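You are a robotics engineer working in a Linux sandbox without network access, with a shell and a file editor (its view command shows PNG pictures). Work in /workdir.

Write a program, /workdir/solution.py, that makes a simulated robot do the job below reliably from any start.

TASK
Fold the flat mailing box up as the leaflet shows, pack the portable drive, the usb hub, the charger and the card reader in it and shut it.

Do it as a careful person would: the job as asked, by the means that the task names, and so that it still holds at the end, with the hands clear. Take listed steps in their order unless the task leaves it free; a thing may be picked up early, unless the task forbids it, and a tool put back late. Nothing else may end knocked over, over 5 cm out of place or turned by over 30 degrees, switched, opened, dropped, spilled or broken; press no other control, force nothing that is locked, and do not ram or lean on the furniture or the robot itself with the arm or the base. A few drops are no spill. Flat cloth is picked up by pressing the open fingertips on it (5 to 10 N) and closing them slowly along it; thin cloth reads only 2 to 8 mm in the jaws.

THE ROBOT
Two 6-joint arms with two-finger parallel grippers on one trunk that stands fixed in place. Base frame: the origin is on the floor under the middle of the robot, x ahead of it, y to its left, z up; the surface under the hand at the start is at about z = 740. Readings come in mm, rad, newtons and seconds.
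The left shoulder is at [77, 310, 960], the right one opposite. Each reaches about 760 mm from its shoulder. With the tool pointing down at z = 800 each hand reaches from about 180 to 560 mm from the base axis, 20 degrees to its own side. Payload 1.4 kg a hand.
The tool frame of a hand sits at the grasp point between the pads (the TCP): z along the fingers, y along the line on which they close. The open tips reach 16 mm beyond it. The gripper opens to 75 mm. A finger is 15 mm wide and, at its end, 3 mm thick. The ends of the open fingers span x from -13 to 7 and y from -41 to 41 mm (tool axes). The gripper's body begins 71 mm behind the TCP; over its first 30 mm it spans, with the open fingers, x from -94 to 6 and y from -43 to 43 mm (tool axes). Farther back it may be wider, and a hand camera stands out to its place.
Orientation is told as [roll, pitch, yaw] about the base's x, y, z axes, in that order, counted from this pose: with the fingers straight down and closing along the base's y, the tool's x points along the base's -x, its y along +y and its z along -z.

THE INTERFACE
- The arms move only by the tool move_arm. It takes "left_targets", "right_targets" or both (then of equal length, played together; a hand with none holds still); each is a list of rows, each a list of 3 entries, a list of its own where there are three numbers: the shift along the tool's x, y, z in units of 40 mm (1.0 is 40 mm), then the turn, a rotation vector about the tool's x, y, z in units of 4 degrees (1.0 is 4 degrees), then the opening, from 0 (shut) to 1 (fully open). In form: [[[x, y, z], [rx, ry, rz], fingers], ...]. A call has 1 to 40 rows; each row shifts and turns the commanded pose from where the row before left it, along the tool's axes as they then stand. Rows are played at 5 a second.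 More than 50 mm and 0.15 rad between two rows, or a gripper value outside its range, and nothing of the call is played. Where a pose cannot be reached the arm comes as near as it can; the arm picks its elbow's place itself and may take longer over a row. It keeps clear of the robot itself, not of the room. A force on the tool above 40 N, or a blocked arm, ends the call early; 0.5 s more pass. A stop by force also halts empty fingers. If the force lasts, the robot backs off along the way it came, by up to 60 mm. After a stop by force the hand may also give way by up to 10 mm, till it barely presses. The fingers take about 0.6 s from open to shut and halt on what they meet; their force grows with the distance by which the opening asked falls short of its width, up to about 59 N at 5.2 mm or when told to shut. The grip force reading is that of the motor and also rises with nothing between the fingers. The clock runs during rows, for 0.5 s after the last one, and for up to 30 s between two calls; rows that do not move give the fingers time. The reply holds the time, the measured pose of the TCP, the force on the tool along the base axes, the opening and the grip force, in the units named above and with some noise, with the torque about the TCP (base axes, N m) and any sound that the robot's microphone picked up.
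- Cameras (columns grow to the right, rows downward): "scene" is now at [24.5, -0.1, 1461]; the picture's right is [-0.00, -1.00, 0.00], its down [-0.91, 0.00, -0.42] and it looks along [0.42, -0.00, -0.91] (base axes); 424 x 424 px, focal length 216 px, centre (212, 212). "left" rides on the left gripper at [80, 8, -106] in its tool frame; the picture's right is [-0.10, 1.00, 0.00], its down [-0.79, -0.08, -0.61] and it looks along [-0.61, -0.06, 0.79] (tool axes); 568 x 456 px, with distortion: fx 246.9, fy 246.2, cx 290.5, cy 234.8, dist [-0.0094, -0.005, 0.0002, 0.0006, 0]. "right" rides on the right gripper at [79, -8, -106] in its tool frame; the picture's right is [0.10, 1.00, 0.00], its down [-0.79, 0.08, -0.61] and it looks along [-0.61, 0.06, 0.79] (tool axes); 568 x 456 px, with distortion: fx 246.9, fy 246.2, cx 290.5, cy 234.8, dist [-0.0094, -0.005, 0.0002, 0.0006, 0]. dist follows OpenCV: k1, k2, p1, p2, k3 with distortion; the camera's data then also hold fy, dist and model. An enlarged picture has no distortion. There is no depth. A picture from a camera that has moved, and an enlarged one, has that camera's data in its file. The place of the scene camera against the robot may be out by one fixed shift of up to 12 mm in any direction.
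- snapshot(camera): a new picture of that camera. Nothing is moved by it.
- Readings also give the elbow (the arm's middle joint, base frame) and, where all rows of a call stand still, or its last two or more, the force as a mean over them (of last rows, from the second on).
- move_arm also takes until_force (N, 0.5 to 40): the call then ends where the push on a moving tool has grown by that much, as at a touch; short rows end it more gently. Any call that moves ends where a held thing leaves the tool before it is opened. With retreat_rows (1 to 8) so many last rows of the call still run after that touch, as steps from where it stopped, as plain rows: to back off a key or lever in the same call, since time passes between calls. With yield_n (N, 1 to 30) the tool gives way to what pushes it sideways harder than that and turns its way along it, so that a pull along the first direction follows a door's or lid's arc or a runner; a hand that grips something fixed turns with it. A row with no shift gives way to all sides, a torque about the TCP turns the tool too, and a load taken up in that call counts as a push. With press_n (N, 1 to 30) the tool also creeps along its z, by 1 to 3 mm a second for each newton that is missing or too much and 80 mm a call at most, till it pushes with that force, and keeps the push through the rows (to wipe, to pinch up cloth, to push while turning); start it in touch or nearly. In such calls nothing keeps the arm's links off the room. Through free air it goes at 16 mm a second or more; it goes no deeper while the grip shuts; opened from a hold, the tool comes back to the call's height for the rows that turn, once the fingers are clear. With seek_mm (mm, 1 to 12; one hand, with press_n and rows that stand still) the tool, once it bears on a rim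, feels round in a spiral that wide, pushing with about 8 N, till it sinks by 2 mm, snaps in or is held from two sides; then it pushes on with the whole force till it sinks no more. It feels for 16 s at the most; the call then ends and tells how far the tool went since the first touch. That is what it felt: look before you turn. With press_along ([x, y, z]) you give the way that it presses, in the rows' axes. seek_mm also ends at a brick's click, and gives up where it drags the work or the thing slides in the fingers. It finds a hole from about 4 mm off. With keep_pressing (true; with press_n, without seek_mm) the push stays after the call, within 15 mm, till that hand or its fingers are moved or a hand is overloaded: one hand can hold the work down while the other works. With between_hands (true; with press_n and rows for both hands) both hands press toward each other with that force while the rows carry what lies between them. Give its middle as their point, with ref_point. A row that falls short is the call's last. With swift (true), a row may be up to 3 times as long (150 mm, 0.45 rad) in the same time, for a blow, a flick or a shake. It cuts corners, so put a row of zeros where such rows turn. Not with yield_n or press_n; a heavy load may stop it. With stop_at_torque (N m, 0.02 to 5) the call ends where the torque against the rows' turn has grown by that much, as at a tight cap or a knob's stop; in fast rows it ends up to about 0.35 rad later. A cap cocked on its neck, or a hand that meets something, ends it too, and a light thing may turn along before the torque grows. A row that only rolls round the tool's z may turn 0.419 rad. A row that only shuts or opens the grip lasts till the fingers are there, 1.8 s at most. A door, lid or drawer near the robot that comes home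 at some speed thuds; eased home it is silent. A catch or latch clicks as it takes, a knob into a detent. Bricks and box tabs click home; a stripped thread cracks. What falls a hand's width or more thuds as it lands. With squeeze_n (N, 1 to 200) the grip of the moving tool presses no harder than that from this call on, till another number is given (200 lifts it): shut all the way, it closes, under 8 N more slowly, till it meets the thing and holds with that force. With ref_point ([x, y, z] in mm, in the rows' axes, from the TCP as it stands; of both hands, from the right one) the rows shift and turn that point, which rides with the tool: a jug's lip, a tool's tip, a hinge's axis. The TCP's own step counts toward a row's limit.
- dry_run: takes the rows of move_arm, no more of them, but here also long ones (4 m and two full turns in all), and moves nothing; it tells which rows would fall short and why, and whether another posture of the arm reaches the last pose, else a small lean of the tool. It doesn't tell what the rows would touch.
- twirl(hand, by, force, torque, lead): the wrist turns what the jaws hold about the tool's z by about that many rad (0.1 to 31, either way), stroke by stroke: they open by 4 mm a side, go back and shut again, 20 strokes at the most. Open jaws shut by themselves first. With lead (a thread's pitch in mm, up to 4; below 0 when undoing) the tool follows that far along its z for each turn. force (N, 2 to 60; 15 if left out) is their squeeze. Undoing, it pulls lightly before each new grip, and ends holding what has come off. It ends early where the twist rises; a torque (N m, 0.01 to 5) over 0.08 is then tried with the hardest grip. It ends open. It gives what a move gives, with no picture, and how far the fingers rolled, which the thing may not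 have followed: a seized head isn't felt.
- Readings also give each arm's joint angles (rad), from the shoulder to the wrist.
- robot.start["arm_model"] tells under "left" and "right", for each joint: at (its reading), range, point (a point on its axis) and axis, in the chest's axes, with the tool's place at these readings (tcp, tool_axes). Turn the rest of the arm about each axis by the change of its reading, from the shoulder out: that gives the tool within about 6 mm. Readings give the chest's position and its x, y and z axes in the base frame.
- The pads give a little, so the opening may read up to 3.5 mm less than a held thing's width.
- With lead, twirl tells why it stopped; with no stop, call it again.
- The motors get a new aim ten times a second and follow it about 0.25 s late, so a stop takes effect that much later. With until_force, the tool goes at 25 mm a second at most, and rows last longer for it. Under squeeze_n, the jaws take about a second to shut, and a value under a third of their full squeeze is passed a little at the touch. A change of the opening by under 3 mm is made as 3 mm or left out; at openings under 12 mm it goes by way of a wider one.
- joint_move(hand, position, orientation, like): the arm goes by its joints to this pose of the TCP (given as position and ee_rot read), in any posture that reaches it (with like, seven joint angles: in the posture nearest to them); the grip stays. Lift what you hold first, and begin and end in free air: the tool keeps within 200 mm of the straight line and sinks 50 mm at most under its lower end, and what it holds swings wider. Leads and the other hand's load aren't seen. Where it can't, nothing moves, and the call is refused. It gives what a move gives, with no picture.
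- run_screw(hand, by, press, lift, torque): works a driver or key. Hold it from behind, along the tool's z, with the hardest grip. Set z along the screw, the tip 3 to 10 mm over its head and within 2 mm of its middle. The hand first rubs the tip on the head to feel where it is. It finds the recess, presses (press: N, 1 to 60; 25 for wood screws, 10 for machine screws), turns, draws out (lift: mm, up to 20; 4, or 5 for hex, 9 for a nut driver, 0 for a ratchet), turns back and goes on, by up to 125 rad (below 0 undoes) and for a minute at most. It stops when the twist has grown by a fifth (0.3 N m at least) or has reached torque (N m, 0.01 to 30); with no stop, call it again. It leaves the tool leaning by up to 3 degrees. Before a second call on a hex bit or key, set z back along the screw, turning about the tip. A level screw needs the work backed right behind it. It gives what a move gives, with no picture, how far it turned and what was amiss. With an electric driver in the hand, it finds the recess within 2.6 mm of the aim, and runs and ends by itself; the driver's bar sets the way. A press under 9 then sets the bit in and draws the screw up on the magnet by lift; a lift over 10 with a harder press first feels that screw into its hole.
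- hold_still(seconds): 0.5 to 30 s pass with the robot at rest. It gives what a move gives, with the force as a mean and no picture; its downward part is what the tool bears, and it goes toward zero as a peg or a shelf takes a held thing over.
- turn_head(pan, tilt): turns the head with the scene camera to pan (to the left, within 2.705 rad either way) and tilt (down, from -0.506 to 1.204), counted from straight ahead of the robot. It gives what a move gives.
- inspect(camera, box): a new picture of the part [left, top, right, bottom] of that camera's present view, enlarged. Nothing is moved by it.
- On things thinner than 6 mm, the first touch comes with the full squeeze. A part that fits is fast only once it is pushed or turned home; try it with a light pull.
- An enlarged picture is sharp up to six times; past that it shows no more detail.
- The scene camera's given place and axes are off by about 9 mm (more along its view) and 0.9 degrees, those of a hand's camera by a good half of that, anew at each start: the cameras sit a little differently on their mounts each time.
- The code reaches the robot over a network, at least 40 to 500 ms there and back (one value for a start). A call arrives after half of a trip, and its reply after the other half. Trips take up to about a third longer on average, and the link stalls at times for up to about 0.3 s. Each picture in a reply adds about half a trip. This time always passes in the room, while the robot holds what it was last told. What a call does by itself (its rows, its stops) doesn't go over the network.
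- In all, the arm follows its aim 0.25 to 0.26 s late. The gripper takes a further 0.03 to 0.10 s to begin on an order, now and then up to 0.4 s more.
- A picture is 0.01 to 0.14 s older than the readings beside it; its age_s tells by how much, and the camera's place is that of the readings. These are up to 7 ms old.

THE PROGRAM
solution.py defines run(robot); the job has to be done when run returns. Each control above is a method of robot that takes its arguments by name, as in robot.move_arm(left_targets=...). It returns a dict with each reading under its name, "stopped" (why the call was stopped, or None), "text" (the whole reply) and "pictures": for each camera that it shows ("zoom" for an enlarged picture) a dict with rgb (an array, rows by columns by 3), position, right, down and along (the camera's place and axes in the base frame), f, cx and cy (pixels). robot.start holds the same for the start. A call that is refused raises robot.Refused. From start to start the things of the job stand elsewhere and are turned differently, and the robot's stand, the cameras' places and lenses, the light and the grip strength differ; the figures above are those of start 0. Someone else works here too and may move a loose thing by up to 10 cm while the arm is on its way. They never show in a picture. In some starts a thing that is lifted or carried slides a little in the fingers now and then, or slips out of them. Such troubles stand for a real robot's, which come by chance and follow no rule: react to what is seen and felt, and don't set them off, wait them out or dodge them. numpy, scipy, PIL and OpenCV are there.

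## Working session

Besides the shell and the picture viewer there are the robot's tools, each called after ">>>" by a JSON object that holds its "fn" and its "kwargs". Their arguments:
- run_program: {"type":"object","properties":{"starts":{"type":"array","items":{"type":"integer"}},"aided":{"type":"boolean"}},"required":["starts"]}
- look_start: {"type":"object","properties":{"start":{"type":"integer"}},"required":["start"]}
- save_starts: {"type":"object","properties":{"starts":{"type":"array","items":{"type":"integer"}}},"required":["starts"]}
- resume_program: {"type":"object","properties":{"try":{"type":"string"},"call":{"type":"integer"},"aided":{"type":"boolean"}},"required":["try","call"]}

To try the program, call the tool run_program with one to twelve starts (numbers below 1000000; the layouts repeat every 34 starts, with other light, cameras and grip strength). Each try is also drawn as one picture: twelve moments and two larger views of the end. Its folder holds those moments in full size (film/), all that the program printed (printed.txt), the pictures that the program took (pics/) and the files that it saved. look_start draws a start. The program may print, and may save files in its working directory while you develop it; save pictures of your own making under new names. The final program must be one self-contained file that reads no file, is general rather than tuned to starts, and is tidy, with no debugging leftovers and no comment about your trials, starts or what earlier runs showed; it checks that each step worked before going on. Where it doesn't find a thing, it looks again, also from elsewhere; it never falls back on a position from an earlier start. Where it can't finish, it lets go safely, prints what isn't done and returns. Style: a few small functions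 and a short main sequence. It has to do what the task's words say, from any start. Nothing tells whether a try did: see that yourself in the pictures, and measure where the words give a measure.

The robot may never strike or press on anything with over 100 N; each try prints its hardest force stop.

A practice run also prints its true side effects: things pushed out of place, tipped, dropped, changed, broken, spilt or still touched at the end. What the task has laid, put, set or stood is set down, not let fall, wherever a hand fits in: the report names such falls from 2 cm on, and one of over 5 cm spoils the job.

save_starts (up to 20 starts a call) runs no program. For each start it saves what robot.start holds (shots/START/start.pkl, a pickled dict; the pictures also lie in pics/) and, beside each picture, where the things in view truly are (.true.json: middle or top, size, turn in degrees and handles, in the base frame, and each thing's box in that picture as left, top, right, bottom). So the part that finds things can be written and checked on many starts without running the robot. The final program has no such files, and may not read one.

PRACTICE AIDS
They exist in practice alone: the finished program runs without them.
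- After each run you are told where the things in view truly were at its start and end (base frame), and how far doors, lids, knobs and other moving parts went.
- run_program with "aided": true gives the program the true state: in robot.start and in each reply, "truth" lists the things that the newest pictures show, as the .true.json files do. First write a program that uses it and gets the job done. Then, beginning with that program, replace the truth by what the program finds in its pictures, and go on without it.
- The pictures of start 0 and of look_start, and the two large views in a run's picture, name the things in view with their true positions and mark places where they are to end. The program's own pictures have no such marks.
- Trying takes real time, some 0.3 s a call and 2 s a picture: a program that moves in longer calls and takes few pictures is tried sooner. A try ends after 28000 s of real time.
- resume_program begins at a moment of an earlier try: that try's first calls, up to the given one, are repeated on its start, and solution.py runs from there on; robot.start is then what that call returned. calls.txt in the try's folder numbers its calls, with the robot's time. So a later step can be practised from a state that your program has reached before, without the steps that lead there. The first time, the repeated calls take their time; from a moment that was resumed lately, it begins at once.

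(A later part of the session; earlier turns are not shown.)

```bash
cd /workdir; ls; cat lib.py; cat ex.py
```

```text
__pycache__
cal.py
cal0.pkl
cal9.pkl
dev.py
ex.py
fake.py
last.sh
lib.py
mont.py
pics
runs
shots
solution.py
start0
steps.py
t1.py
t2.py
t3.py
t4.py
t5.py
t6.py
t7.py
tmp
vis.py
import numpy as np, cv2, pickle
from scipy.spatial.transform import Rotation as Rot
R0=np.diag([-1.,1,-1])
np.set_printoptions(precision=1,suppress=True,linewidth=160)
def rotv(v): return Rot.from_rotvec(v).as_matrix()
def logr(R): return Rot.from_matrix(R).as_rotvec()
def Rx(d): return rotv([np.radians(d),0,0])
def Ry(d): return rotv([0,np.radians(d),0])
def Rz(d): return rotv([0,0,np.radians(d)])
def A(*x): return np.array(x,float)
def readpose(r,h):
    return np.array(r[h+'_position'],float), Rot.from_euler('xyz',r[h+'_ee_rot']).as_matrix()@R0
class Bot:
    def __init__(s,robot):
        s.robot=robot; s.r=robot.start; s.log=[]
        s.cmd={h:list(readpose(s.r,h))+[min(1,s.r[h+'_opening']/75)] for h in ('left','right')}
    def pose(s,h): return readpose(s.r,h)
    def rows(s,h,way):
        p,R,_=s.cmd[h]; out=[]
        for q,Q,g in way:
            out.append([(R.T@(q-p)/40).tolist(),(np.degrees(logr(R.T@Q))/4).tolist(),float(g)]); p,R=q,Q
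        return out
    def play(s,ways,**kw):
        ways={h:[q for a,c in zip([s.cmd[h]]+list(w),w) for q in s.line(h,*c,step=48,turn=8.4,frm=a)] for h,w in ways.items()}
        n=max(len(w) for w in ways.values())
        ways={h:list(w)+[w[-1]]*(n-len(w)) for h,w in ways.items()}
        for i in range(0,n,40):
            s.r=s.robot.move_arm(**{h+'_targets':s.rows(h,w[i:i+40]) for h,w in ways.items()},**kw)
            extra=[l for l in s.r['text'].split('\n') if not l.startswith(('left_','right_','t:','chest','head','stops so far')) and 'joints allow' not in l]
            if extra: print('TEXT',extra)
            for h,w in ways.items():
                s.cmd[h]=list(w[i:i+40][-1])
                if s.r['stopped']: s.cmd[h][:2]=s.pose(h)
            if s.r['stopped']: print('STOP',s.r['stopped']); break
        return s.r
    def line(s,h,p=None,R=None,g=None,step=35,turn=7.5,frm=None):
        p0,Q0,g0=frm or s.cmd[h]
        p=p0 if p is None else np.asarray(p,float); R=Q0 if R is None else R; g=g0 if g is None else g
        w=logr(Q0.T@R)
        n=max(1,int(np.ceil(max(np.linalg.norm(p-p0)/step,np.degrees(np.linalg.norm(w))/turn))))
        return [(p0+(p-p0)*k/n,Q0@rotv(w*k/n),g) for k in range(1,n+1)]
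    def go(s,h,p=None,R=None,g=None,step=35,turn=7.5,**kw):
        return s.play({h:s.line(h,p,R,g,step,turn)},**kw)
    def snap(s,cam,tag=None,box=None):
        r=s.robot.inspect(camera=cam,box=box) if box else s.robot.snapshot(camera=cam)
        pic=r['pictures']['zoom' if box else cam]
        s.truth={t['name'].replace('flat mailing box ',''):t for t in r.get('truth',[])}
        s.log.append(dict(tag=tag,cam=cam,pic=pic,read={k:v for k,v in s.r.items() if k not in('pictures','text','truth')},truth=s.truth,cmd={h:list(v) for h,v in s.cmd.items()}))
        return pic
    def save(s): pickle.dump(s.log,open('log.pkl','wb'))
    def show(s,h,tag=''):
        p,R=s.pose(h); print(tag,h[0],p,'cmd-p',s.cmd[h][0]-p,'dR',np.degrees(logr(s.cmd[h][1]@R.T)),'F',np.array(s.r[h+'_wrist_force']),'o',s.r[h+'_opening'])

# ---------------- kinematics
BASE={'left':A(60,300,960),'right':A(60,-300,960)}
LO=A(-2.5,-1.536,0.035,-1.536,-1.536,-2.059); HI=A(2.5,2.059,3.054,1.536,1.536,2.059)
def joints(r,h):
    q=r[h+'_joint angles']; s=1 if h=='left' else -1
    return A(-s*q[0],q[1],q[3],q[4],s*(q[5]-np.pi/2),s*q[6])
def fk(h,a,full=False):
    ex,ey,ez=np.eye(3); p=BASE[h].copy(); pts=[p]; axes=[ez]
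    R=rotv(ez*a[0])
    for off,ax,ang in (((20,0,0),ey,a[1]),((0,0,264),ey,a[2]-np.pi/2),((245,0,60),ey,a[3]-np.pi/2),((0,0,-74),ex,a[4]),((0,0,0),ez,a[5])):
        p=p+R@off; pts.append(p); axes.append(R@ax); R=R@rotv(ax*ang)
    p=p+R@A(-44,0,-166.3)
    return (p,R@R0,np.array(pts),np.array(axes)) if full else (p,R@R0)
def ik(h,p,R):
    W=p-R@A(44,0,166.3)-BASE[h]
    a1=np.arctan2(W[1],W[0]); M=rotv([0,0,-a1])@R@R0
    a5=np.arcsin(np.clip(-M[1,2],-1,1)); th=np.arctan2(M[0,2],M[2,2]); a6=np.arctan2(M[1,0],M[1,1])
    x=np.hypot(W[0],W[1])-20+74*np.sin(th); z=W[2]+74*np.cos(th)
    d=np.hypot(x,z); L1,L2=264,np.hypot(245,60)
    c=(d*d-L1*L1-L2*L2)/(2*L1*L2); bend=np.arccos(np.clip(c,-1,1))
    a2=np.arctan2(x,z)-np.arctan2(L2*np.sin(bend),L1+L2*np.cos(bend))
    a3=bend+np.arctan2(60,245)
    a=A(a1,a2,a3,th-a2-a3+np.pi,a5,a6)
    return a,min((a-LO).min(),(HI-a).min(),bend-0.25 if c<1 else -0.25-(c-1))
from cal import *
BAND=np.radians([0.25,0.7,0.5,0.35,0.35,0.3])
TIP=A(0,0,16)
KJ=A(80,80,80,10,10,10)*1000
Z3=np.zeros(3)
class W:
    """aim of a hand: fingertip place p, axes R, opening g, force F on the work, point of the tool that p means"""
    def __init__(s,p,R,g,F=Z3,at=TIP): s.p=A(*p); s.R=R; s.g=g; s.F=A(*F); s.at=A(*at)
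    def but(s,**k):
        d=dict(s.__dict__); d.update(k)
        if 'at' in k and 'p' not in k: d['p']=s.p+d['R']@(A(*k['at'])-s.at)
        return W(**d)
def between(a,b,step,turn,dF=2.5):
    a=a.but(at=b.at); w=logr(a.R.T@b.R)
    n=max(1,int(np.ceil(max(np.linalg.norm(b.p-a.p)/step,np.degrees(np.linalg.norm(w))/turn,np.linalg.norm(b.F-a.F)/dF)-1e-6)))
    return [W(a.p+(b.p-a.p)*k/n,a.R@rotv(w*k/n),b.g,a.F+(b.F-a.F)*k/n,b.at) for k in range(1,n+1)]
class Rig(Bot):
    def __init__(s,robot,cal):
        super().__init__(robot); D=pickle.load(open(cal,'rb'))
        s.box=D['box'].copy(); s.M={h:D[h] for h in SIGN}; s.fric={h:np.zeros(6) for h in SIGN}
        s.aim={h:W(*s.tip(h,TIP),s.cmd[h][2]) for h in SIGN}; s.last={h:ik(h,*s.pose(h))[0] for h in SIGN}
        s.T={}; s.mlog=[]
    def frame(s): return A(s.box[0],s.box[1],TABLE),Rz(s.box[2])
    def tip(s,h,at=None):
        at=s.aim[h].at if at is None else at
        p,R=s.M[h].true(ik(h,*s.pose(h))[0]); o,B=s.frame()
        return B.T@(p+R@at-o),B.T@R
    def solve(s,h,w):
        o,B=s.frame(); a,m=s.M[h].command(o+B@(w.p-w.R@w.at),B@w.R)
        p,R,pts,ax=fk(h,a,True); d=np.cross(ax,p+R@w.at-pts)@(B@w.F)/KJ
        if min(m,(a+d-LO).min(),(HI-a-d).min())<0.02: raise RuntimeError(f'{h} cannot reach {w.p} {np.degrees(a)} {np.degrees(d)}')
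        return a,d
    def path(s,h,*pts,step=30,turn=6,dF=2.5):
        w=[s.aim[h]]
        for q in pts:
            q=q if isinstance(q,W) else w[-1].but(**q) if isinstance(q,dict) else w[-1].but(p=q)
            w+=between(w[-1],q,step,turn,dF)
        return w[1:]
    def run(s,ways,comp=1,**kw):
        out={}
        for h,way in ways.items():
            o=[]
            for w in way:
                a,d=s.solve(h,w)
                s.fric[h]=np.clip(s.fric[h]+4*(a-s.last[h]),-BAND,BAND); s.last[h]=a
                o.append((*fk(h,a+d+comp*s.fric[h]),w.g))
            out[h]=o; s.aim[h]=way[-1]
        r=s.play(out,**kw)
        for h in ways: s.mlog.append((h,ik(h,*s.cmd[h][:2])[0],ik(h,*s.pose(h))[0],r[h+'_wrist_force'],r[h+'_wrist_torque']))
        if r['stopped']:
            for h in ways: s.aim[h]=s.aim[h].but(p=s.tip(h)[0],R=s.tip(h)[1],F=Z3); s.last[h]=ik(h,*s.pose(h))[0]; s.fric[h]=np.zeros(6)
        return r
    def move(s,h,*pts,step=30,turn=6,dF=2.5,**kw): return s.run({h:s.path(h,*pts,step=step,turn=turn,dF=dF)},**kw)
    def jmove(s,**tg):
        ways={}
        for h,w in tg.items():
            a,_=s.solve(h,w)
            ways[h]=jway(s,h,a,w.g); s.aim[h]=w; s.last[h]=a; s.fric[h]=np.zeros(6)
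        return s.play(ways)
    def park(s,*hs):
        s.play({h:jway(s,h,park_joints(h)) for h in hs})
        for h in hs: s.aim[h]=W(*s.tip(h,TIP),s.cmd[h][2]); s.last[h]=park_joints(h); s.fric[h]=np.zeros(6)
    def ang(s):
        T={t['name'].replace('flat mailing box ',''):t for t in s.r.get('truth',[])}; s.T=T
        sh=lambda n:''.join(w[0] for w in n.split()).upper()
        o=' '.join(f"{sh(n)}={t['now']:.0f}" for n,t in sorted(T.items()) if 'now' in t and abs(t['now'])>0.6)
        t=T.get('flat mailing box')
        return o+(f" | {t['centre'][0]:.0f},{t['centre'][1]:.0f},{t['centre'][2]:.0f} y{t['yaw']+90:.0f} t{t['tilt']}" if t else '')
    def say(s,h,tag=''):
        p,R=s.tip(h); o,B=s.frame(); snd=[f'{k}:{v}' for k,v in s.r.items() if 'sound' in k or 'hear' in k]
        print(tag,h[0],p,'lag',s.aim[h].p-p,'F',(B.T@s.r[h+'_wrist_force']).round().astype(int),s.ang(),*snd)
    def top(s,tag=None,c=(20,0,20),r=62):
        if not hasattr(s,'scam'): s.scam=s.snap('scene')
        o,B=s.frame(); q=proj(s.scam,*campose(s.scam),o+B@A(*c))
        return s.snap('scene',tag,[int(q[0]-r),int(q[1]-r),int(q[0]+r),int(q[1]+r)])
    def save(s): pickle.dump((s.log,s.mlog),open('log.pkl','wb'))
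def ori(yaw=0,pitch=0,roll=0): return Rz(yaw)@Ry(pitch)@Rx(roll)@R0
def sync(b):
    """practice only: follow the true box"""
    b.ang(); t=b.T.get('flat mailing box')
    if t is None: return
    now=A(t['centre'][0],t['centre'][1],t['yaw']+90)
    if not hasattr(b,'t0'): b.t0=now; b.box0=b.box.copy(); return
    setbox(b,b.box0+now-b.t0)
def resume(b,**aims):
    for h,F in aims.items():
        w=b.aim[h].but(g=0,F=F); b.aim[h]=w
def setbox(b,new):
    o,B=b.frame(); b.box=A(*new); o2,B2=b.frame()
    for h in SIGN:
        w=b.aim[h]; b.aim[h]=w.but(p=B2.T@(o+B@w.p-o2),R=B2.T@B@w.R,F=B2.T@B@w.F)
def cs(t): return np.cos(np.radians(t)),np.sin(np.radians(t))
def resync(b,h,up=0):
    """make the commanded pose known again"""
    if up:
        p,R,g=b.cmd[h]; b.go(h,p+A(0,0,up))
    p,R=b.pose(h)
    b.r=b.robot.joint_move(hand=h,position=p.tolist(),orientation=Rot.from_matrix(R@R0).as_euler('xyz').tolist(),like=b.r[h+'_joint angles'])
    g=b.cmd[h][2]; g=0 if g<0.02 else g
    b.cmd[h]=[p,R,g]; b.aim[h]=W(*b.tip(h,TIP),g); b.last[h]=ik(h,p,R)[0]; b.fric[h]=np.zeros(6)
    print('resync',h,b.pose(h)[0]-p,np.degrees(logr(b.pose(h)[1]@R.T)))
def stiffness(b,h,w):
    a,_=b.solve(h,w.but(F=Z3)); p,R,pts,ax=fk(h,a,True); J=np.cross(ax,p+R@w.at-pts)@b.frame()[1]
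    return np.linalg.inv(J.T@(J/KJ[:,None]))
def track(b,h,legs,step=6,gain=0.7,limit=5,bias=Z3,**kw):
    """follow legs of aims, learning from each leg's lag how much more force the work needs"""
    for leg in legs:
        b.move(h,*[w.but(F=w.F+bias) for w in leg],step=step,**kw); b.say(h,f'track {bias}')
        bias=np.clip(bias+gain*stiffness(b,h,leg[-1])@(leg[-1].p-b.tip(h)[0]),-limit,limit)
    return bias
```

```bash
cd /workdir; cat steps.py; cat solution.py; cat last.sh; cat fake.py
```

```text
from ex import *
UP=A(0,0,1)
def hold(b,h,u=0,v=55,F=22,pitch=-10,yaw=0,lean=15):
    sg=SIGN[h]; w=W((u,sg*v,70),Rx(-lean*sg)@ori(-yaw*sg,pitch),0)
    b.move(h,b.aim[h].but(F=Z3)); p=b.aim[h].p
    b.move(h,A(p[0],p[1],max(p[2],70)),w,A(u,sg*v,12)); b.move(h,A(u,sg*v,3),dict(F=(0,0,-F)),step=10,dF=4)
def unhold(b,h,to=None):
    p=b.aim[h].p
    b.move(h,dict(F=Z3),A(p[0],p[1],70),*([to] if to is not None else []),dF=5)
def both(b,h,pts,opts,**kw):
    o=OTHER[h]; w=b.path(h,*pts,**kw); a0=b.aim[o]; a1=a0.but(**opts); n=len(w)
    return b.run({h:w,o:[a1.but(F=a0.F+(a1.F-a0.F)*(k+1)/n) for k in range(n)]})
def lift_side(b,h,u=0,F=13,lean=-2):
    sg=SIGN[h]; d=A(0,-sg,0); e=A(u,146.7*sg,0); R=ori(0,0,-lean*sg); at=(0,-2*sg,16); F0=b.aim[OTHER[h]].F
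    b.move(h,W(e-8*d+70*UP,R,0,at=at),e-8*d+10*UP); b.move(h,dict(p=e-7*d,F=-4*UP),e,step=8); z=b.tip(h)[0][2]
    both(b,h,[dict(p=e+z*UP,F=F*d-3*UP)],dict(F=F0-0.5*F*d),dF=2); b.say(h,f'edge z{z:.1f}')
    def arc(t,f,ft=0):
        c,s=cs(t); return dict(p=A(u,sg*(101.6+45*c),z+45*s),F=f*(c*d-s*UP)+ft*(s*d+c*UP))
    b.move(h,arc(0,F),arc(10,F,3),arc(20,F,5),arc(30,F,5),arc(40,F,5),arc(52,F-1,5),step=1.5,dF=1); b.say(h,'52')
    both(b,h,[arc(35,3,1),dict(p=e-8*d+20*UP,F=Z3)],dict(F=F0),step=8,dF=3); b.say(h,'rel')
    return z
def set_side(b,h,z,u=0,F=22,top=164):
    sg=SIGN[h]; d=A(0,-sg,0); e=A(u,146.7*sg,0)
    def st(t,f,r=36,fr=0):
        c,s=cs(t); return dict(p=A(u,sg*(101.6+r*c+2*s),1.3+r*s-3*c),F=f*A(0,-sg*s,c)+fr*(c*d-s*UP))
    b.move(h,dict(p=e-6*d+(z+2)*UP,R=ori(0,0,-30*sg)),dict(p=e+2*d+(z+2)*UP,F=3*d),step=6); b.say(h,'under')
    b.move(h,st(20,4,41,4),st(30,4,40,4),st(45,5,38,2),st(60,5),dict(st(70,4),R=ori(0,0,-20*sg)),step=5); b.say(h,'70')
    b.move(h,*[st(t,4) for t in range(80,131,10)],st(140,8),st(150,F*0.7),st(top,F),step=8); b.say(h,'over')
    b.move(h,st(130,2),st(110,0),A(u,sg*110,60),step=12,dF=4); b.say(h,'rel')
def can(b,h,w,m=0.06):
    try: a,d=b.solve(h,w)
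    except RuntimeError: return False
    return min((a-LO).min(),(HI-a).min())>m
def wall_frame(h,side):
    sg=SIGN[h]; c,s=cs(side); return A(0,sg*c,s),A(0,-sg*s,c),Rx(-sg*(90-side))
def fold_ear(b,h,end,start=-22,top=160,flip=False,side=82,hgt=26):
    sg=SIGN[h]; a,n,L=wall_frame(h,side); d=A(end,0,0); ax=np.cross(d,n); P=A(end*68.2,sg*101.6,1.3)
    r=47 if end<0 and not flip else 35
    def st(t,g,f=0,ahead=0):
        Q=rotv(ax*np.radians(t)); lean=(18 if flip else -10 if end>0 else 0)*np.clip((110-t)/70,0,1)
        R=L@Ry(lean)@ori(180*flip)
        return W(P+hgt*a+Q@d*r+n*np.clip((t-100)/10,0,5),rotv(ax*np.radians(t+ahead))@R,g/75,f*Q@np.cross(ax,d),at=(3,0,16))
    def ok(t,g,f=0):
        return next(w for k in range(0,33,3) for w in [st(t,g,f,k)] if can(b,h,w) and can(b,h,w.but(p=w.p+45*UP)))
    w=ok(start,36 if flip else 48); b.jmove(**{h:w.but(p=w.p+45*UP)}); b.move(h,w); b.say(h,'down')
    b.move(h,ok(start+5,24),ok(start+12,12),ok(start+20,6),turn=7); b.say(h,'fork')
    ts=[t for t in range(start+25,top+1,5) if can(b,h,st(t,6,1.5))]
    b.move(h,*[st(t,6,1.5) for t in ts],turn=7); b.say(h,f'ear{ts[-1]}')
    e=0.57*(ts[-1]-10); w=ok(e,6); b.move(h,*[ok(t,6) for t in np.linspace(ts[-1],e,6)],w.but(g=0.4),w.but(g=0.4,p=w.p+45*UP),turn=8); b.say(h,'rel')
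    return int(e)
def ears(b,h):
    fold_ear(b,h,1); pinch_ear(b,h); fold_ear(b,h,-1,fold_ear(b,h,-1),flip=True)
def pinch_ear(b,h,side=85,r=34,hgt=24):
    sg=SIGN[h]; a,n,L=wall_frame(h,side); d=A(1,0,0); P=A(68.2,sg*101.6,1.3); R=L@ori(0,-8)
    def st(t,out,g=None):
        c,s=cs(t); gap=r*s+out+2.6
        return W(P+hgt*a+d*r*c+n*(gap/2-out-1.3),R,(gap if g is None else g)/75,at=(6.5,0,16))
    w=st(55,12); b.jmove(**{h:w.but(p=w.p+40*UP)}); b.move(h,w); b.say(h,'down')
    b.move(h,st(70,10),st(90,8),st(110,5),st(130,2),step=8); b.say(h,'130')
    b.move(h,st(145,0),st(160,0),st(175,0,0),st(175,0,0),st(175,0,0),step=8); b.say(h,f"flat {b.r[h+'_opening']}")
    w=st(130,4); b.move(h,st(160,2),st(145,3),w,st(110,4),st(90,4),st(75,4),step=10); b.move(h,b.aim[h].p+40*UP); b.say(h,'rel')
def grip_side(b,h,u=0,side=84,F=3):
    sg=SIGN[h]; a,n,L=wall_frame(h,side); w=W(A(u,sg*101.6,1.3)+22*a,L@ori(0,-8),0.5)
    b.move(h,w.but(p=w.p+50*UP),w); b.move(h,dict(g=0)); b.move(h,dict(F=-F*UP)); b.say(h,f"grip {b.r[h+'_opening']}")
def ungrip(b,h):
    b.move(h,dict(F=Z3),dict(g=0.4),dict(g=0.4),dict(g=0.4),b.aim[h].p+50*UP)
def flap(end,t,psi,r,hinge=48):
    c,s=cs(t); c2,s2=cs(t+psi)
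    return A(end*(71.6+hinge*c+(r-hinge)*c2),0,1.3+hinge*s+(r-hinge)*s2),A(-end*s2,0,c2)
def lift_end(b,h,end,r,v,F,steps,pitch=0,lean=8,up=1,ft=3.5):
    sg=SIGN[h]; d=A(0,-sg,0); F0=b.aim[OTHER[h]].F
    def arc(t,psi,f,ft=0,out=0):
        p,T=flap(end,t,psi,r); return dict(p=p+A(0,sg*(v+out),z),F=f*d+ft*T)
    z=0; e=arc(0,0,0)['p']*[1,1,0]
    b.move(h,W(e-9*d+70*UP,ori(0,pitch,-lean*sg),0,at=(0,-2*sg,16)),e-9*d+10*UP); b.move(h,dict(p=e-8*d,F=-4*UP),e-4*d,step=8); z=b.tip(h)[0][2]-1.3
    t,psi=steps[0]; b.aim[h]=b.aim[h].but(at=(0,-2*sg,17-up))
    both(b,h,[dict(p=A(*(arc(t,psi,0)['p'][:2]),z+up+0.3),F=F*d-3*UP)],dict(F=F0-0.5*F*d),dF=2); b.say(h,f'edge z{z:.1f}')
    for t,psi in steps[1:]:
        b.move(h,arc(t,psi,F+psi/20,ft+psi/18),step=2.5 if t<=10 else 5,dF=0.7); b.say(h,(t,psi))
        if b.aim[h].p[1]*sg-b.tip(h)[0][1]*sg>20: break
    both(b,h,[arc(t*0.8,psi*0.5,F*0.5,1),arc(t*0.6,psi*0.4,0,0,3),arc(t*0.6,psi*0.4,0,0,18)],dict(F=F0),step=10,dF=3); b.say(h,'rel')
def roll_over(b,h,v=-70):
    sg=SIGN[h]; R=ori(-90*sg)
    def st(u,z,g=0,F=Z3): return W((u-g/2,v,z),R,g/75,F)
    def arc(psi,g,f,rho=34):
        c,s=cs(psi); return st(-70+rho*s-(1.3+3*(g==0))*c,46.3+rho*c+1.3*s,g,f*A(c,0,-s))
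    b.move(h,A(*b.aim[h].p[:2],115)); b.jmove(**{h:st(-135,115)}); b.move(h,st(-151,95),st(-151,58)); b.say(h,'behind')
    b.move(h,st(-140,60,0,(1,0,1)),st(-120,71,0,(2,0,1)),st(-100,77,0,(3,0,0)),step=8)
    bias=track(b,h,[[arc(0,0,3.5),arc(15,0,4.5)],[arc(35,0,5)],[arc(55,0,6)],[arc(70,0,6.5),arc(80,0,7)],[arc(81+k,8+8*k,7) for k in range(7)]])
    b.move(h,st(-36,38,56,(0,0,-9)),st(-36,33,48,(0,0,-9)),st(-36,28,40,(0,0,-9)),step=4); b.say(h,'down')
    b.move(h,st(-37,22,36,(0,0,-8)),st(-40,18,33,(0,0,-6)),step=4); b.say(h,'down')
    for g in (24,16,12,8,4):
        b.move(h,st(-73+max(g,9.4)/2+g/2,20,g),step=3); b.say(h,f"{g} o{b.r[h+'_opening']} f{b.r[h+'_finger_force']}")
    b.move(h,dict(g=0.3),dict(g=0.3),dict(g=0.3)); b.say(h,'open'); b.move(h,b.aim[h].p+70*UP); b.say(h,'rel')
import sys; sys.path.insert(0,'/workdir')
from steps import *
def run(robot):
    b=Rig(robot,'/workdir/cal0.pkl')
    try: go(b)
    finally: b.save()
def go(b):
    b.t0=A(350,-32,0); b.box0=b.box.copy()
    resync(b,'right'); resync(b,'left',50); b.top(); b.move('right',A(-120,-120,110)); sync(b)
    hold(b,'left',u=42,v=12,F=24,pitch=0,lean=22); sync(b); print('ROLL')
    roll_over(b,'right'); b.top()
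#!/bin/bash
# last.sh [cols size] : montage of the newest run's pictures
d=$(ls -d runs/* | tail -1); python3 mont.py tmp/a.png ${1:-4} ${2:-400} $(ls $d/pics/*.png | grep -v /000_ | tail -n ${3:-16}); echo $d; head -n ${4:-0} $d/printed.txt
"""offline stand-in for the robot: checks that every aim of solution.py can be reached"""
import sys,pickle,runpy,numpy as np
from lib import *
class Fake:
    class Refused(Exception): pass
    def __init__(s):
        s.start=pickle.load(open('shots/0/start.pkl','rb')); s.r=dict(s.start); s.P={h:list(readpose(s.r,h)) for h in ('left','right')}; s.t=0
    def move_arm(s,**k):
        r=dict(s.r); r['text']='t:'; r['stopped']=None
        for h in s.P:
            for d,w,g in k.get(h+'_targets',[]):
                p,R=s.P[h]; assert np.linalg.norm(d)*40<=50 and np.radians(np.linalg.norm(w)*4)<=0.15,(d,w)
                s.P[h]=[p+R@A(*d)*40,R@rotv(np.radians(A(*w)*4))]; r[h+'_opening']=75*g
            r[h+'_position']=s.P[h][0]; r[h+'_ee_rot']=Rot.from_matrix(s.P[h][1]@R0).as_euler('xyz')
        s.t+=0.8+0.2*max(len(v) for n,v in k.items() if n.endswith('targets')); s.r=r; return r
    def __getattr__(s,n): return lambda **k:dict(s.r,pictures=dict(s.start['pictures'],zoom=s.start['pictures']['scene']))
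import ex; ex.Rig.say=lambda *a:0; ex.Rig.save=lambda *a:0
import steps; steps.resync=lambda *a:0
tip=ex.Rig.tip
ex.Rig.tip=lambda s,h,at=None:(s.aim[h].p,s.aim[h].R) if at is None else tip(s,h,at)
f=Fake(); runpy.run_path('solution.py')['run'](f); print('ok',f.t)
```

```bash
cd /workdir; cat cal.py; cat vis.py; cat runs/007_start0/solution.py; ls runs; ls runs/028_start0 runs/028_start0/*
```

```text
from vis import *
TABLE=740.; THICK=2.6
SIGN={'left':1,'right':-1}; OTHER={'left':'right','right':'left'}
def grav(h,a):
    p,R,pts,axes=fk(h,a,True)
    ms=[(1.4,(pts[1]+pts[2])/2,1),(1.0,(pts[2]+pts[3])/2,2),(0.45,(pts[3]+pts[4])/2,3),(0.4,pts[4]+R[:,2]*10,4),(0.75,p+R@A(-30,0,-95),5)]
    t=np.zeros(6)
    for m,c,j in ms:
        t[:j+1]+=(axes[:j+1]*np.cross(c-pts[:j+1],[0,0,-9.81*m])).sum(1)/1000
    return t
G0=A(0,10,5,0,0,0)
SIG=np.r_[[2,2,2,6,6,6],[30,30,30],[1,1,1],[5,5,6],[.8,.8,.8],[0.01,.15,.3,1,1,1]]
class Model:
    def __init__(s,h): s.h=h; s.x=np.zeros(24); s.mount0=None
    def true(s,a,x=None,g=None):
        x=s.x if x is None else x; g=grav(s.h,a) if g is None else g
        p,R=fk(s.h,a+np.radians(x[:6]+x[18:]*(g-G0)))
        W=rotv(np.radians(x[9:12])); c=A(400,0,750)
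        return c+W@(p-c)+x[6:9],W@R
    def command(s,p,R):
        x=s.x; W=rotv(np.radians(x[9:12])); c=A(400,0,750)
        at,m=ik(s.h,c+W.T@(p-c-x[6:9]),W.T@R)
        a=at-np.radians(x[:6]+x[18:]*(grav(s.h,at)-G0))
        return a,(min((a-LO).min(),(HI-a).min(),a[2]-0.45) if m>-0.2 else m)
    def mount(s,x=None):
        x=s.x if x is None else x
        return s.mount0[0]+x[12:15],rotv(np.radians(x[15:18]))@s.mount0[1]
    def camera(s,a,x=None,g=None):
        p,R=s.true(a,x,g); c,Q=s.mount(x); return p+R@c,R@Q
    def fit(s,views,tips):
        def f(x):
            r=[x/SIG]
            for v in views:
                r.append(((proj(v['pic'],*s.camera(v['a'],x,v['g']),v['X'])-v['q'])*v['n']).sum(1)*np.sqrt(10/len(v['X']))/0.7)
            if tips:
                r.append((proj(views[0]['pic'],*s.mount(x),A([6,-38.6,16],[6,38.6,16]))-np.median(tips,0)).ravel()/0.15)
            return np.concatenate(r)
        s.x=least_squares(f,s.x,x_scale=SIG,max_nfev=12).x
        return f(s.x)
def outline(box):
    P,N,_=blank_edges(); Rb=Rz(box[2]); return P@Rb.T+A(box[0],box[1],TABLE+THICK),N@Rb.T
def find_blank(pic):
    ch,lum=chroma(pic); cell=4
    x,y=np.meshgrid(np.arange(0,950,cell),np.arange(-550,550,cell),indexing='ij')
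    q=proj(pic,*campose(pic),np.stack([x,y,0*x+TABLE],-1))
    C=look(ch,q); near=(x>250)&(x<700)&(abs(y)<330)
    table=np.nanpercentile(C[near],30)
    C=np.nan_to_num(np.clip((C-table)/0.1,0,1),nan=0).astype(np.float32)
    poly=np.r_[HALF,A(*HALF)[::-1]*[1,-1]]; best=(-1e9,)
    for yaw in range(-60,61,2):
        m=np.zeros((171,171),np.uint8); cv2.fillPoly(m,[np.int32(np.round((poly@Rz(yaw)[:2,:2].T)[:,::-1]/cell+85))],1)
        ring=cv2.dilate(m,np.ones((11,11)))-m; inner=m-cv2.erode(m,np.ones((11,11)))
        S=cv2.filter2D(C,-1,np.float32(0.5*m/m.sum()+0.5*inner/inner.sum()-ring/ring.sum()),borderType=cv2.BORDER_CONSTANT)
        i=np.unravel_index(S.argmax(),S.shape); best=max(best,(S[i],x[i],y[i],yaw))
    return best[0],A(*best[1:])
def coarse(pic,c,R,X,N):
    """turn the camera so that the outline lies on the card's edges"""
    ch,lum=chroma(pic); ch=cv2.GaussianBlur(ch,(0,0),2); ch=np.where(cv2.erode(lum,np.ones((5,5)))>50,ch,np.nan); best=(-1,R)
    for roll in range(-9,10,3):
      for a in np.arange(-13,13.1,1.3):
        Qs=[R@rotv(np.radians([a,b,roll])) for b in np.arange(-13,13.1,1.3)]
        d=np.array([look(ch,proj(pic,c,Q,(X-9*N)[::3]))-look(ch,proj(pic,c,Q,(X+9*N)[::3])) for Q in Qs])
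        sc=np.nansum(np.where(d<0.2,np.clip(d,-0.05,0.1),0),1)
        if sc.max()>best[0]: best=(sc.max(),Qs[sc.argmax()])
    return best[1]
def jway(b,h,a1,g=None,rate=0.075):
    a0,_=ik(h,*b.cmd[h][:2]); g=b.cmd[h][2] if g is None else g
    n=int(np.abs(a1-a0).max()/rate)+1
    while True:
        w=[(*fk(h,a0+(a1-a0)*k/n),g) for k in range(0,n+1)]
        if all(np.linalg.norm(u[0]-v[0])<45 and np.linalg.norm(logr(u[1].T@v[1]))<0.14 for u,v in zip(w,w[1:])): return w[1:]
        n+=1
def park_joints(h): return ik(h,A(250,SIGN[h]*390,985),Rz(SIGN[h]*20)@R0)[0]
def view(b,M,h,box,first):
    pic=b.snap(h,tag='cal'); a=ik(h,*b.pose(h))[0]
    if M.mount0 is None: M.mount0=mount_of(pic,*b.pose(h))
    X,N=outline(box); c,R=M.camera(a)
    if first: R=coarse(pic,c,R,X,N)
    cam,ok,res,tgt,n=pnp(pic,c,R,X,N,(20,12,6,3))
    idx=np.nonzero(ok)[0][abs(res)<1.2]
    tips=[find_tip(pic,M.mount0,y) for y in (-39,39)]
    return dict(pic=pic,a=a,g=grav(h,a),X=X[idx],q=tgt[idx],n=n[idx],cam=cam,good=len(idx)>90 and len(idx)>0.8*ok.sum(),tips=None if tips[0] is None or tips[1] is None else np.array(tips))
def locate(b):
    b.play({h:jway(b,h,park_joints(h),1) for h in SIGN})
    b.robot.turn_head(pan=0,tilt=1.0)
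    pic=b.snap('scene',tag='start'); sc,box=find_blank(pic)
    X,N=outline(box); q=proj(pic,*campose(pic),X); lo,hi=q.min(0),q.max(0); r=(hi-lo).max()/2+10; m=(lo+hi)/2
    z=b.snap('scene',tag='blank',box=[int(m[0]-r),int(m[1]-r),int(m[0]+r),int(m[1]+r)])
    c0,Q0=campose(z)
    (c,Q),ok,res,tgt,n=pnp(z,c0,Q0,X,N,(10,6,3))
    f=lambda x:((proj(z,c0,Q0,outline(x)[0][ok])-tgt[ok])*n[ok]).sum(1)
    box=least_squares(f,box,loss='cauchy').x
    (c,Q),ok,res,tgt,n=pnp(z,c0,Q0,*outline(box),(6,3))
    print('blank',round(sc,2),box,ok.sum(),np.median(abs(res)).round(2),c-c0,np.degrees(logr(Q@Q0.T)))
    return box,(c-c0,Q@Q0.T)
from lib import *
from scipy.optimize import least_squares
from scipy.ndimage import map_coordinates
HALF=[(289,0),(289,82),(251,91.5),(251,98),(245,98),(231,134.5),(165,134.5),(152,127),(139,118),(129.5,109.5),(124,102),(123,98),(122,105),(122,135),(104,145),(69,145),(69,146.7),(-69,146.7),(-69,145),(-108,145),(-127.5,134),(-127.5,103.5),(-118,102.5),(-118,98.5),(-165,96),(-165,0)]
def samples(poly,step=4,minlen=9,skip=()):
    P=[];N=[];I=[]
    for i,(a,b) in enumerate(zip(poly[:-1],poly[1:])):
        a=A(*a);b=A(*b);L=np.linalg.norm(b-a)
        if L<minlen or i in skip: continue
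        t=(b-a)/L
        for s in np.linspace(2.5,L-2.5,max(2,int(L/step))):
            P.append(a+t*s);N.append([t[1],-t[0]]);I.append(i)
    return np.array(P),np.array(N),np.array(I)
def blank_edges():
    P,N,I=samples(HALF)
    m=A(1,-1)
    P=np.r_[P,P*m];N=np.r_[N,N*m];I=np.r_[I,I]
    for sg in (1,-1):
        pass
    return np.c_[P,np.zeros(len(P))],np.c_[N,np.zeros(len(P))],I
def campose(pic):
    R=np.array([pic['right'],pic['down'],pic['along']],float).T
    U,_,Vt=np.linalg.svd(R); return np.array(pic['position'],float),U@Vt
def proj(pic,c,R,X):
    d=(X-c)@R; z=np.maximum(d[...,2],1); x=d[...,0]/z; y=d[...,1]/z
    if 'dist' in pic:
        k1,k2,p1,p2,k3=pic['dist']; r2=np.minimum(x*x+y*y,4); s=1+k1*r2+k2*r2*r2+k3*r2**3
        x,y=x*s+2*p1*x*y+p2*(r2+2*x*x), y*s+p1*(r2+2*y*y)+2*p2*x*y
    return np.stack([pic['cx']+pic['f']*x-0.5,pic['cy']+pic.get('fy',pic['f'])*y-0.5],-1)
def chroma(pic):
    if 'ch' not in pic:
        im=cv2.GaussianBlur(pic['rgb'].astype(np.float32),(0,0),0.8)+1
        pic['ch']=np.log(im[...,0]/im[...,1]); pic['lum']=im.mean(2)
    return pic['ch'],pic['lum']
def look(img,q): return map_coordinates(img,[q[...,1],q[...,0]],order=1,mode='constant',cval=np.nan)
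def find_edges(pic,q,n,rng,w=3):
    ch,lum=chroma(pic)
    t=np.arange(-rng-w-1,rng+w+1.01,0.5)
    tang=n[:,::-1]*[1,-1]
    pts=q[:,None]+n[:,None]*t[:,None]
    C=np.mean([look(ch,pts+tang[:,None]*k) for k in(-1.5,0,1.5)],0); L=look(lum,pts)
    k=int(2*w); ker=np.r_[-np.ones(k),0,np.ones(k)]/k
    from scipy.ndimage import convolve1d,minimum_filter1d,maximum_filter1d
    G=convolve1d(np.nan_to_num(C),ker,axis=1)
    L=np.nan_to_num(L)
    ok=minimum_filter1d(L,2*k+3,axis=1)>0.6*maximum_filter1d(L,2*k+3,axis=1)
    ok&=minimum_filter1d(L,2*k+3,axis=1)>45
    G=np.where(ok&(np.abs(t)<=rng)&(G<0.2),G,0)
    j=np.argmax(G*(1-0.3*(t/rng)**2),1); r=np.arange(len(q)); g=G[r,j]
    j=np.clip(j,1,len(t)-2); a,b,c=G[r,j-1],G[r,j],G[r,j+1]
    sub=np.clip(0.5*(a-c)/np.minimum(a-2*b+c,-1e-9),-1,1)*((a>0)&(c>0))
    return t[j]+sub*0.5,g
def pnp(pic,c,R,X,N,sched=(30,20,10,5,3)):
    c0,Ra=c.copy(),R.copy(); x=np.zeros(6)
    cam=lambda x:(c0+x[:3],rotv(x[3:]/200)@Ra)
    for rng in sched:
        q=proj(pic,*cam(x),X); t=proj(pic,*cam(x),X+np.cross([0,0,1],N))-q
        n=t[:,::-1]*[1,-1]; n/=np.linalg.norm(n,axis=1)[:,None]+1e-9
        n*=np.sign(((proj(pic,*cam(x),X+N)-q)*n).sum(1))[:,None]
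        d,g=find_edges(pic,q,n,rng); ok=g>0.055
        tgt=q+n*d[:,None]
        f=lambda x:np.r_[((proj(pic,*cam(x),X[ok])-tgt[ok])*n[ok]).sum(1),x/30]
        s=least_squares(f,x,loss='cauchy',f_scale=max(0.7,rng/5)); x=s.x
    res=f(x)[:-6]
    return cam(x),ok,res,tgt,n

def mount_of(pic,p,R):
    c,Rc=campose(pic); return R.T@(c-p),R.T@Rc
def find_tip(pic,mount,y):
    """pixel of the end of the finger whose middle is at tool y"""
    guess=proj(pic,*mount,A(6,y,16)); root=proj(pic,*mount,A(6,y+np.sign(y)*2.2,-8))
    d=(guess-root)/np.linalg.norm(guess-root); e=A(-d[1],d[0])
    s,t=np.meshgrid(np.arange(-45,28,0.25),np.arange(-30,30,0.25),indexing='ij')
    img=look(cv2.GaussianBlur(pic['rgb'][...,0].astype(np.float32),(0,0),0.5),guess+s[...,None]*d+t[...,None]*e)
    dark,light=np.percentile(img[:40],15),np.median(img[-100:])
    if light<1.7*dark: return None
    n,lab=cv2.connectedComponents((img<(dark+light)/2).astype(np.uint8))
    k=np.bincount(lab[0],minlength=n)[1:]
    if not len(k) or k.max()==0: return None
    m=lab==k.argmax()+1
    w=m.sum(1); top=np.nonzero(w>=8)[0].max()
    if top>len(w)-8 or top<40 or w[top-20]>50 or w[top-39]>70: return None
    rows=slice(top-14,top-4)
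    return guess+d*s[top,0]+e*t[rows][m[rows]].mean()
import sys; sys.path.insert(0,'/workdir')
from cal import *
def run(robot):
    b=Bot(robot)
    box,sc=locate(b)
    rng=np.random.default_rng(2); out={'box':box}
    for h in ('right','left'):
        M=Model(h); V=[]; sg=SIGN[h]; poses=[]
        X,N=outline(box)
        while len(poses)<22:
            k=len(poses)
            p=A(box[0],box[1],0)+Rz(box[2])@A(rng.uniform(-60,120),rng.uniform(-110,110),rng.uniform(820,880))
            R=Rz(rng.uniform(-110,110)-sg*30)@Ry(rng.uniform(-25,30))@Rx(rng.uniform(-30,30))@R0
            a,m=ik(h,p,R); c=p+R@A(80,0,-106)
            if m<0.2 or c[0]<220 or p[0]<290: continue
            d=(X-c)@R@Ry(-37); vis=(d[:,2]>0)&(abs(d[:,1]/d[:,2])<1.0)&(d[:,0]/d[:,2]>-0.25)&(d[:,0]/d[:,2]<0.85)
            if vis.sum()<(230 if k==0 else 170): continue
            poses.append(a)
        poses=poses[:1]+sorted(poses[1:],key=lambda a:a[5])
        for k in (3,10,17):
            for s in (1,-1): poses+=[('via',poses[k]+s*0.05),poses[k]]
        for k,a in enumerate(poses):
            if isinstance(a,tuple): b.play({h:jway(b,h,a[1])}); continue
            w=jway(b,h,a); b.play({h:w+w[-1:]*2})
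            v=view(b,M,h,box,len(V)<2); v['k']=k; v['acmd']=a
            if v['good']:
                V.append(v)
                if len(V)<5: M.fit(V,[v['tips'] for v in V if v['tips'] is not None])
            else: print('bad',k,len(v['X']))
        b.play({h:jway(b,h,park_joints(h))})
        out[h]=(V,M.mount0)
    pickle.dump(out,open('cal.pkl','wb'))
002_start0
003_start0
004_start0
005_start0
005_start8
006_start0
007_start0
007_start9
008_start0
009_start0
010_start0
011_start0
012_start0
013_start0
014_start0
015_start0
016_start0
017_start0
018_start0
019_start0
020_start0
021_start0
022_start0
023_start0
024_start0
025_start0
026_start0
027_start0
028_start0
runs/028_start0/calls.txt
runs/028_start0/film.png
runs/028_start0/log.pkl
runs/028_start0/printed.txt
runs/028_start0/solution.py

runs/028_start0:
calls.txt
film
film.png
log.pkl
pics
printed.txt
solution.py

runs/028_start0/film:
00_325s.png
01_325s.png
02_329s.png
03_329s.png
04_329s.png
05_329s.png
06_347s.png
07_347s.png
08_347s.png
09_347s.png
10_365s.png
11_365s.png

runs/028_start0/pics:
178_zoom.json
178_zoom.png
182_scene.json
182_scene.png
183_zoom.json
183_zoom.png
207_zoom.json
207_zoom.png
```

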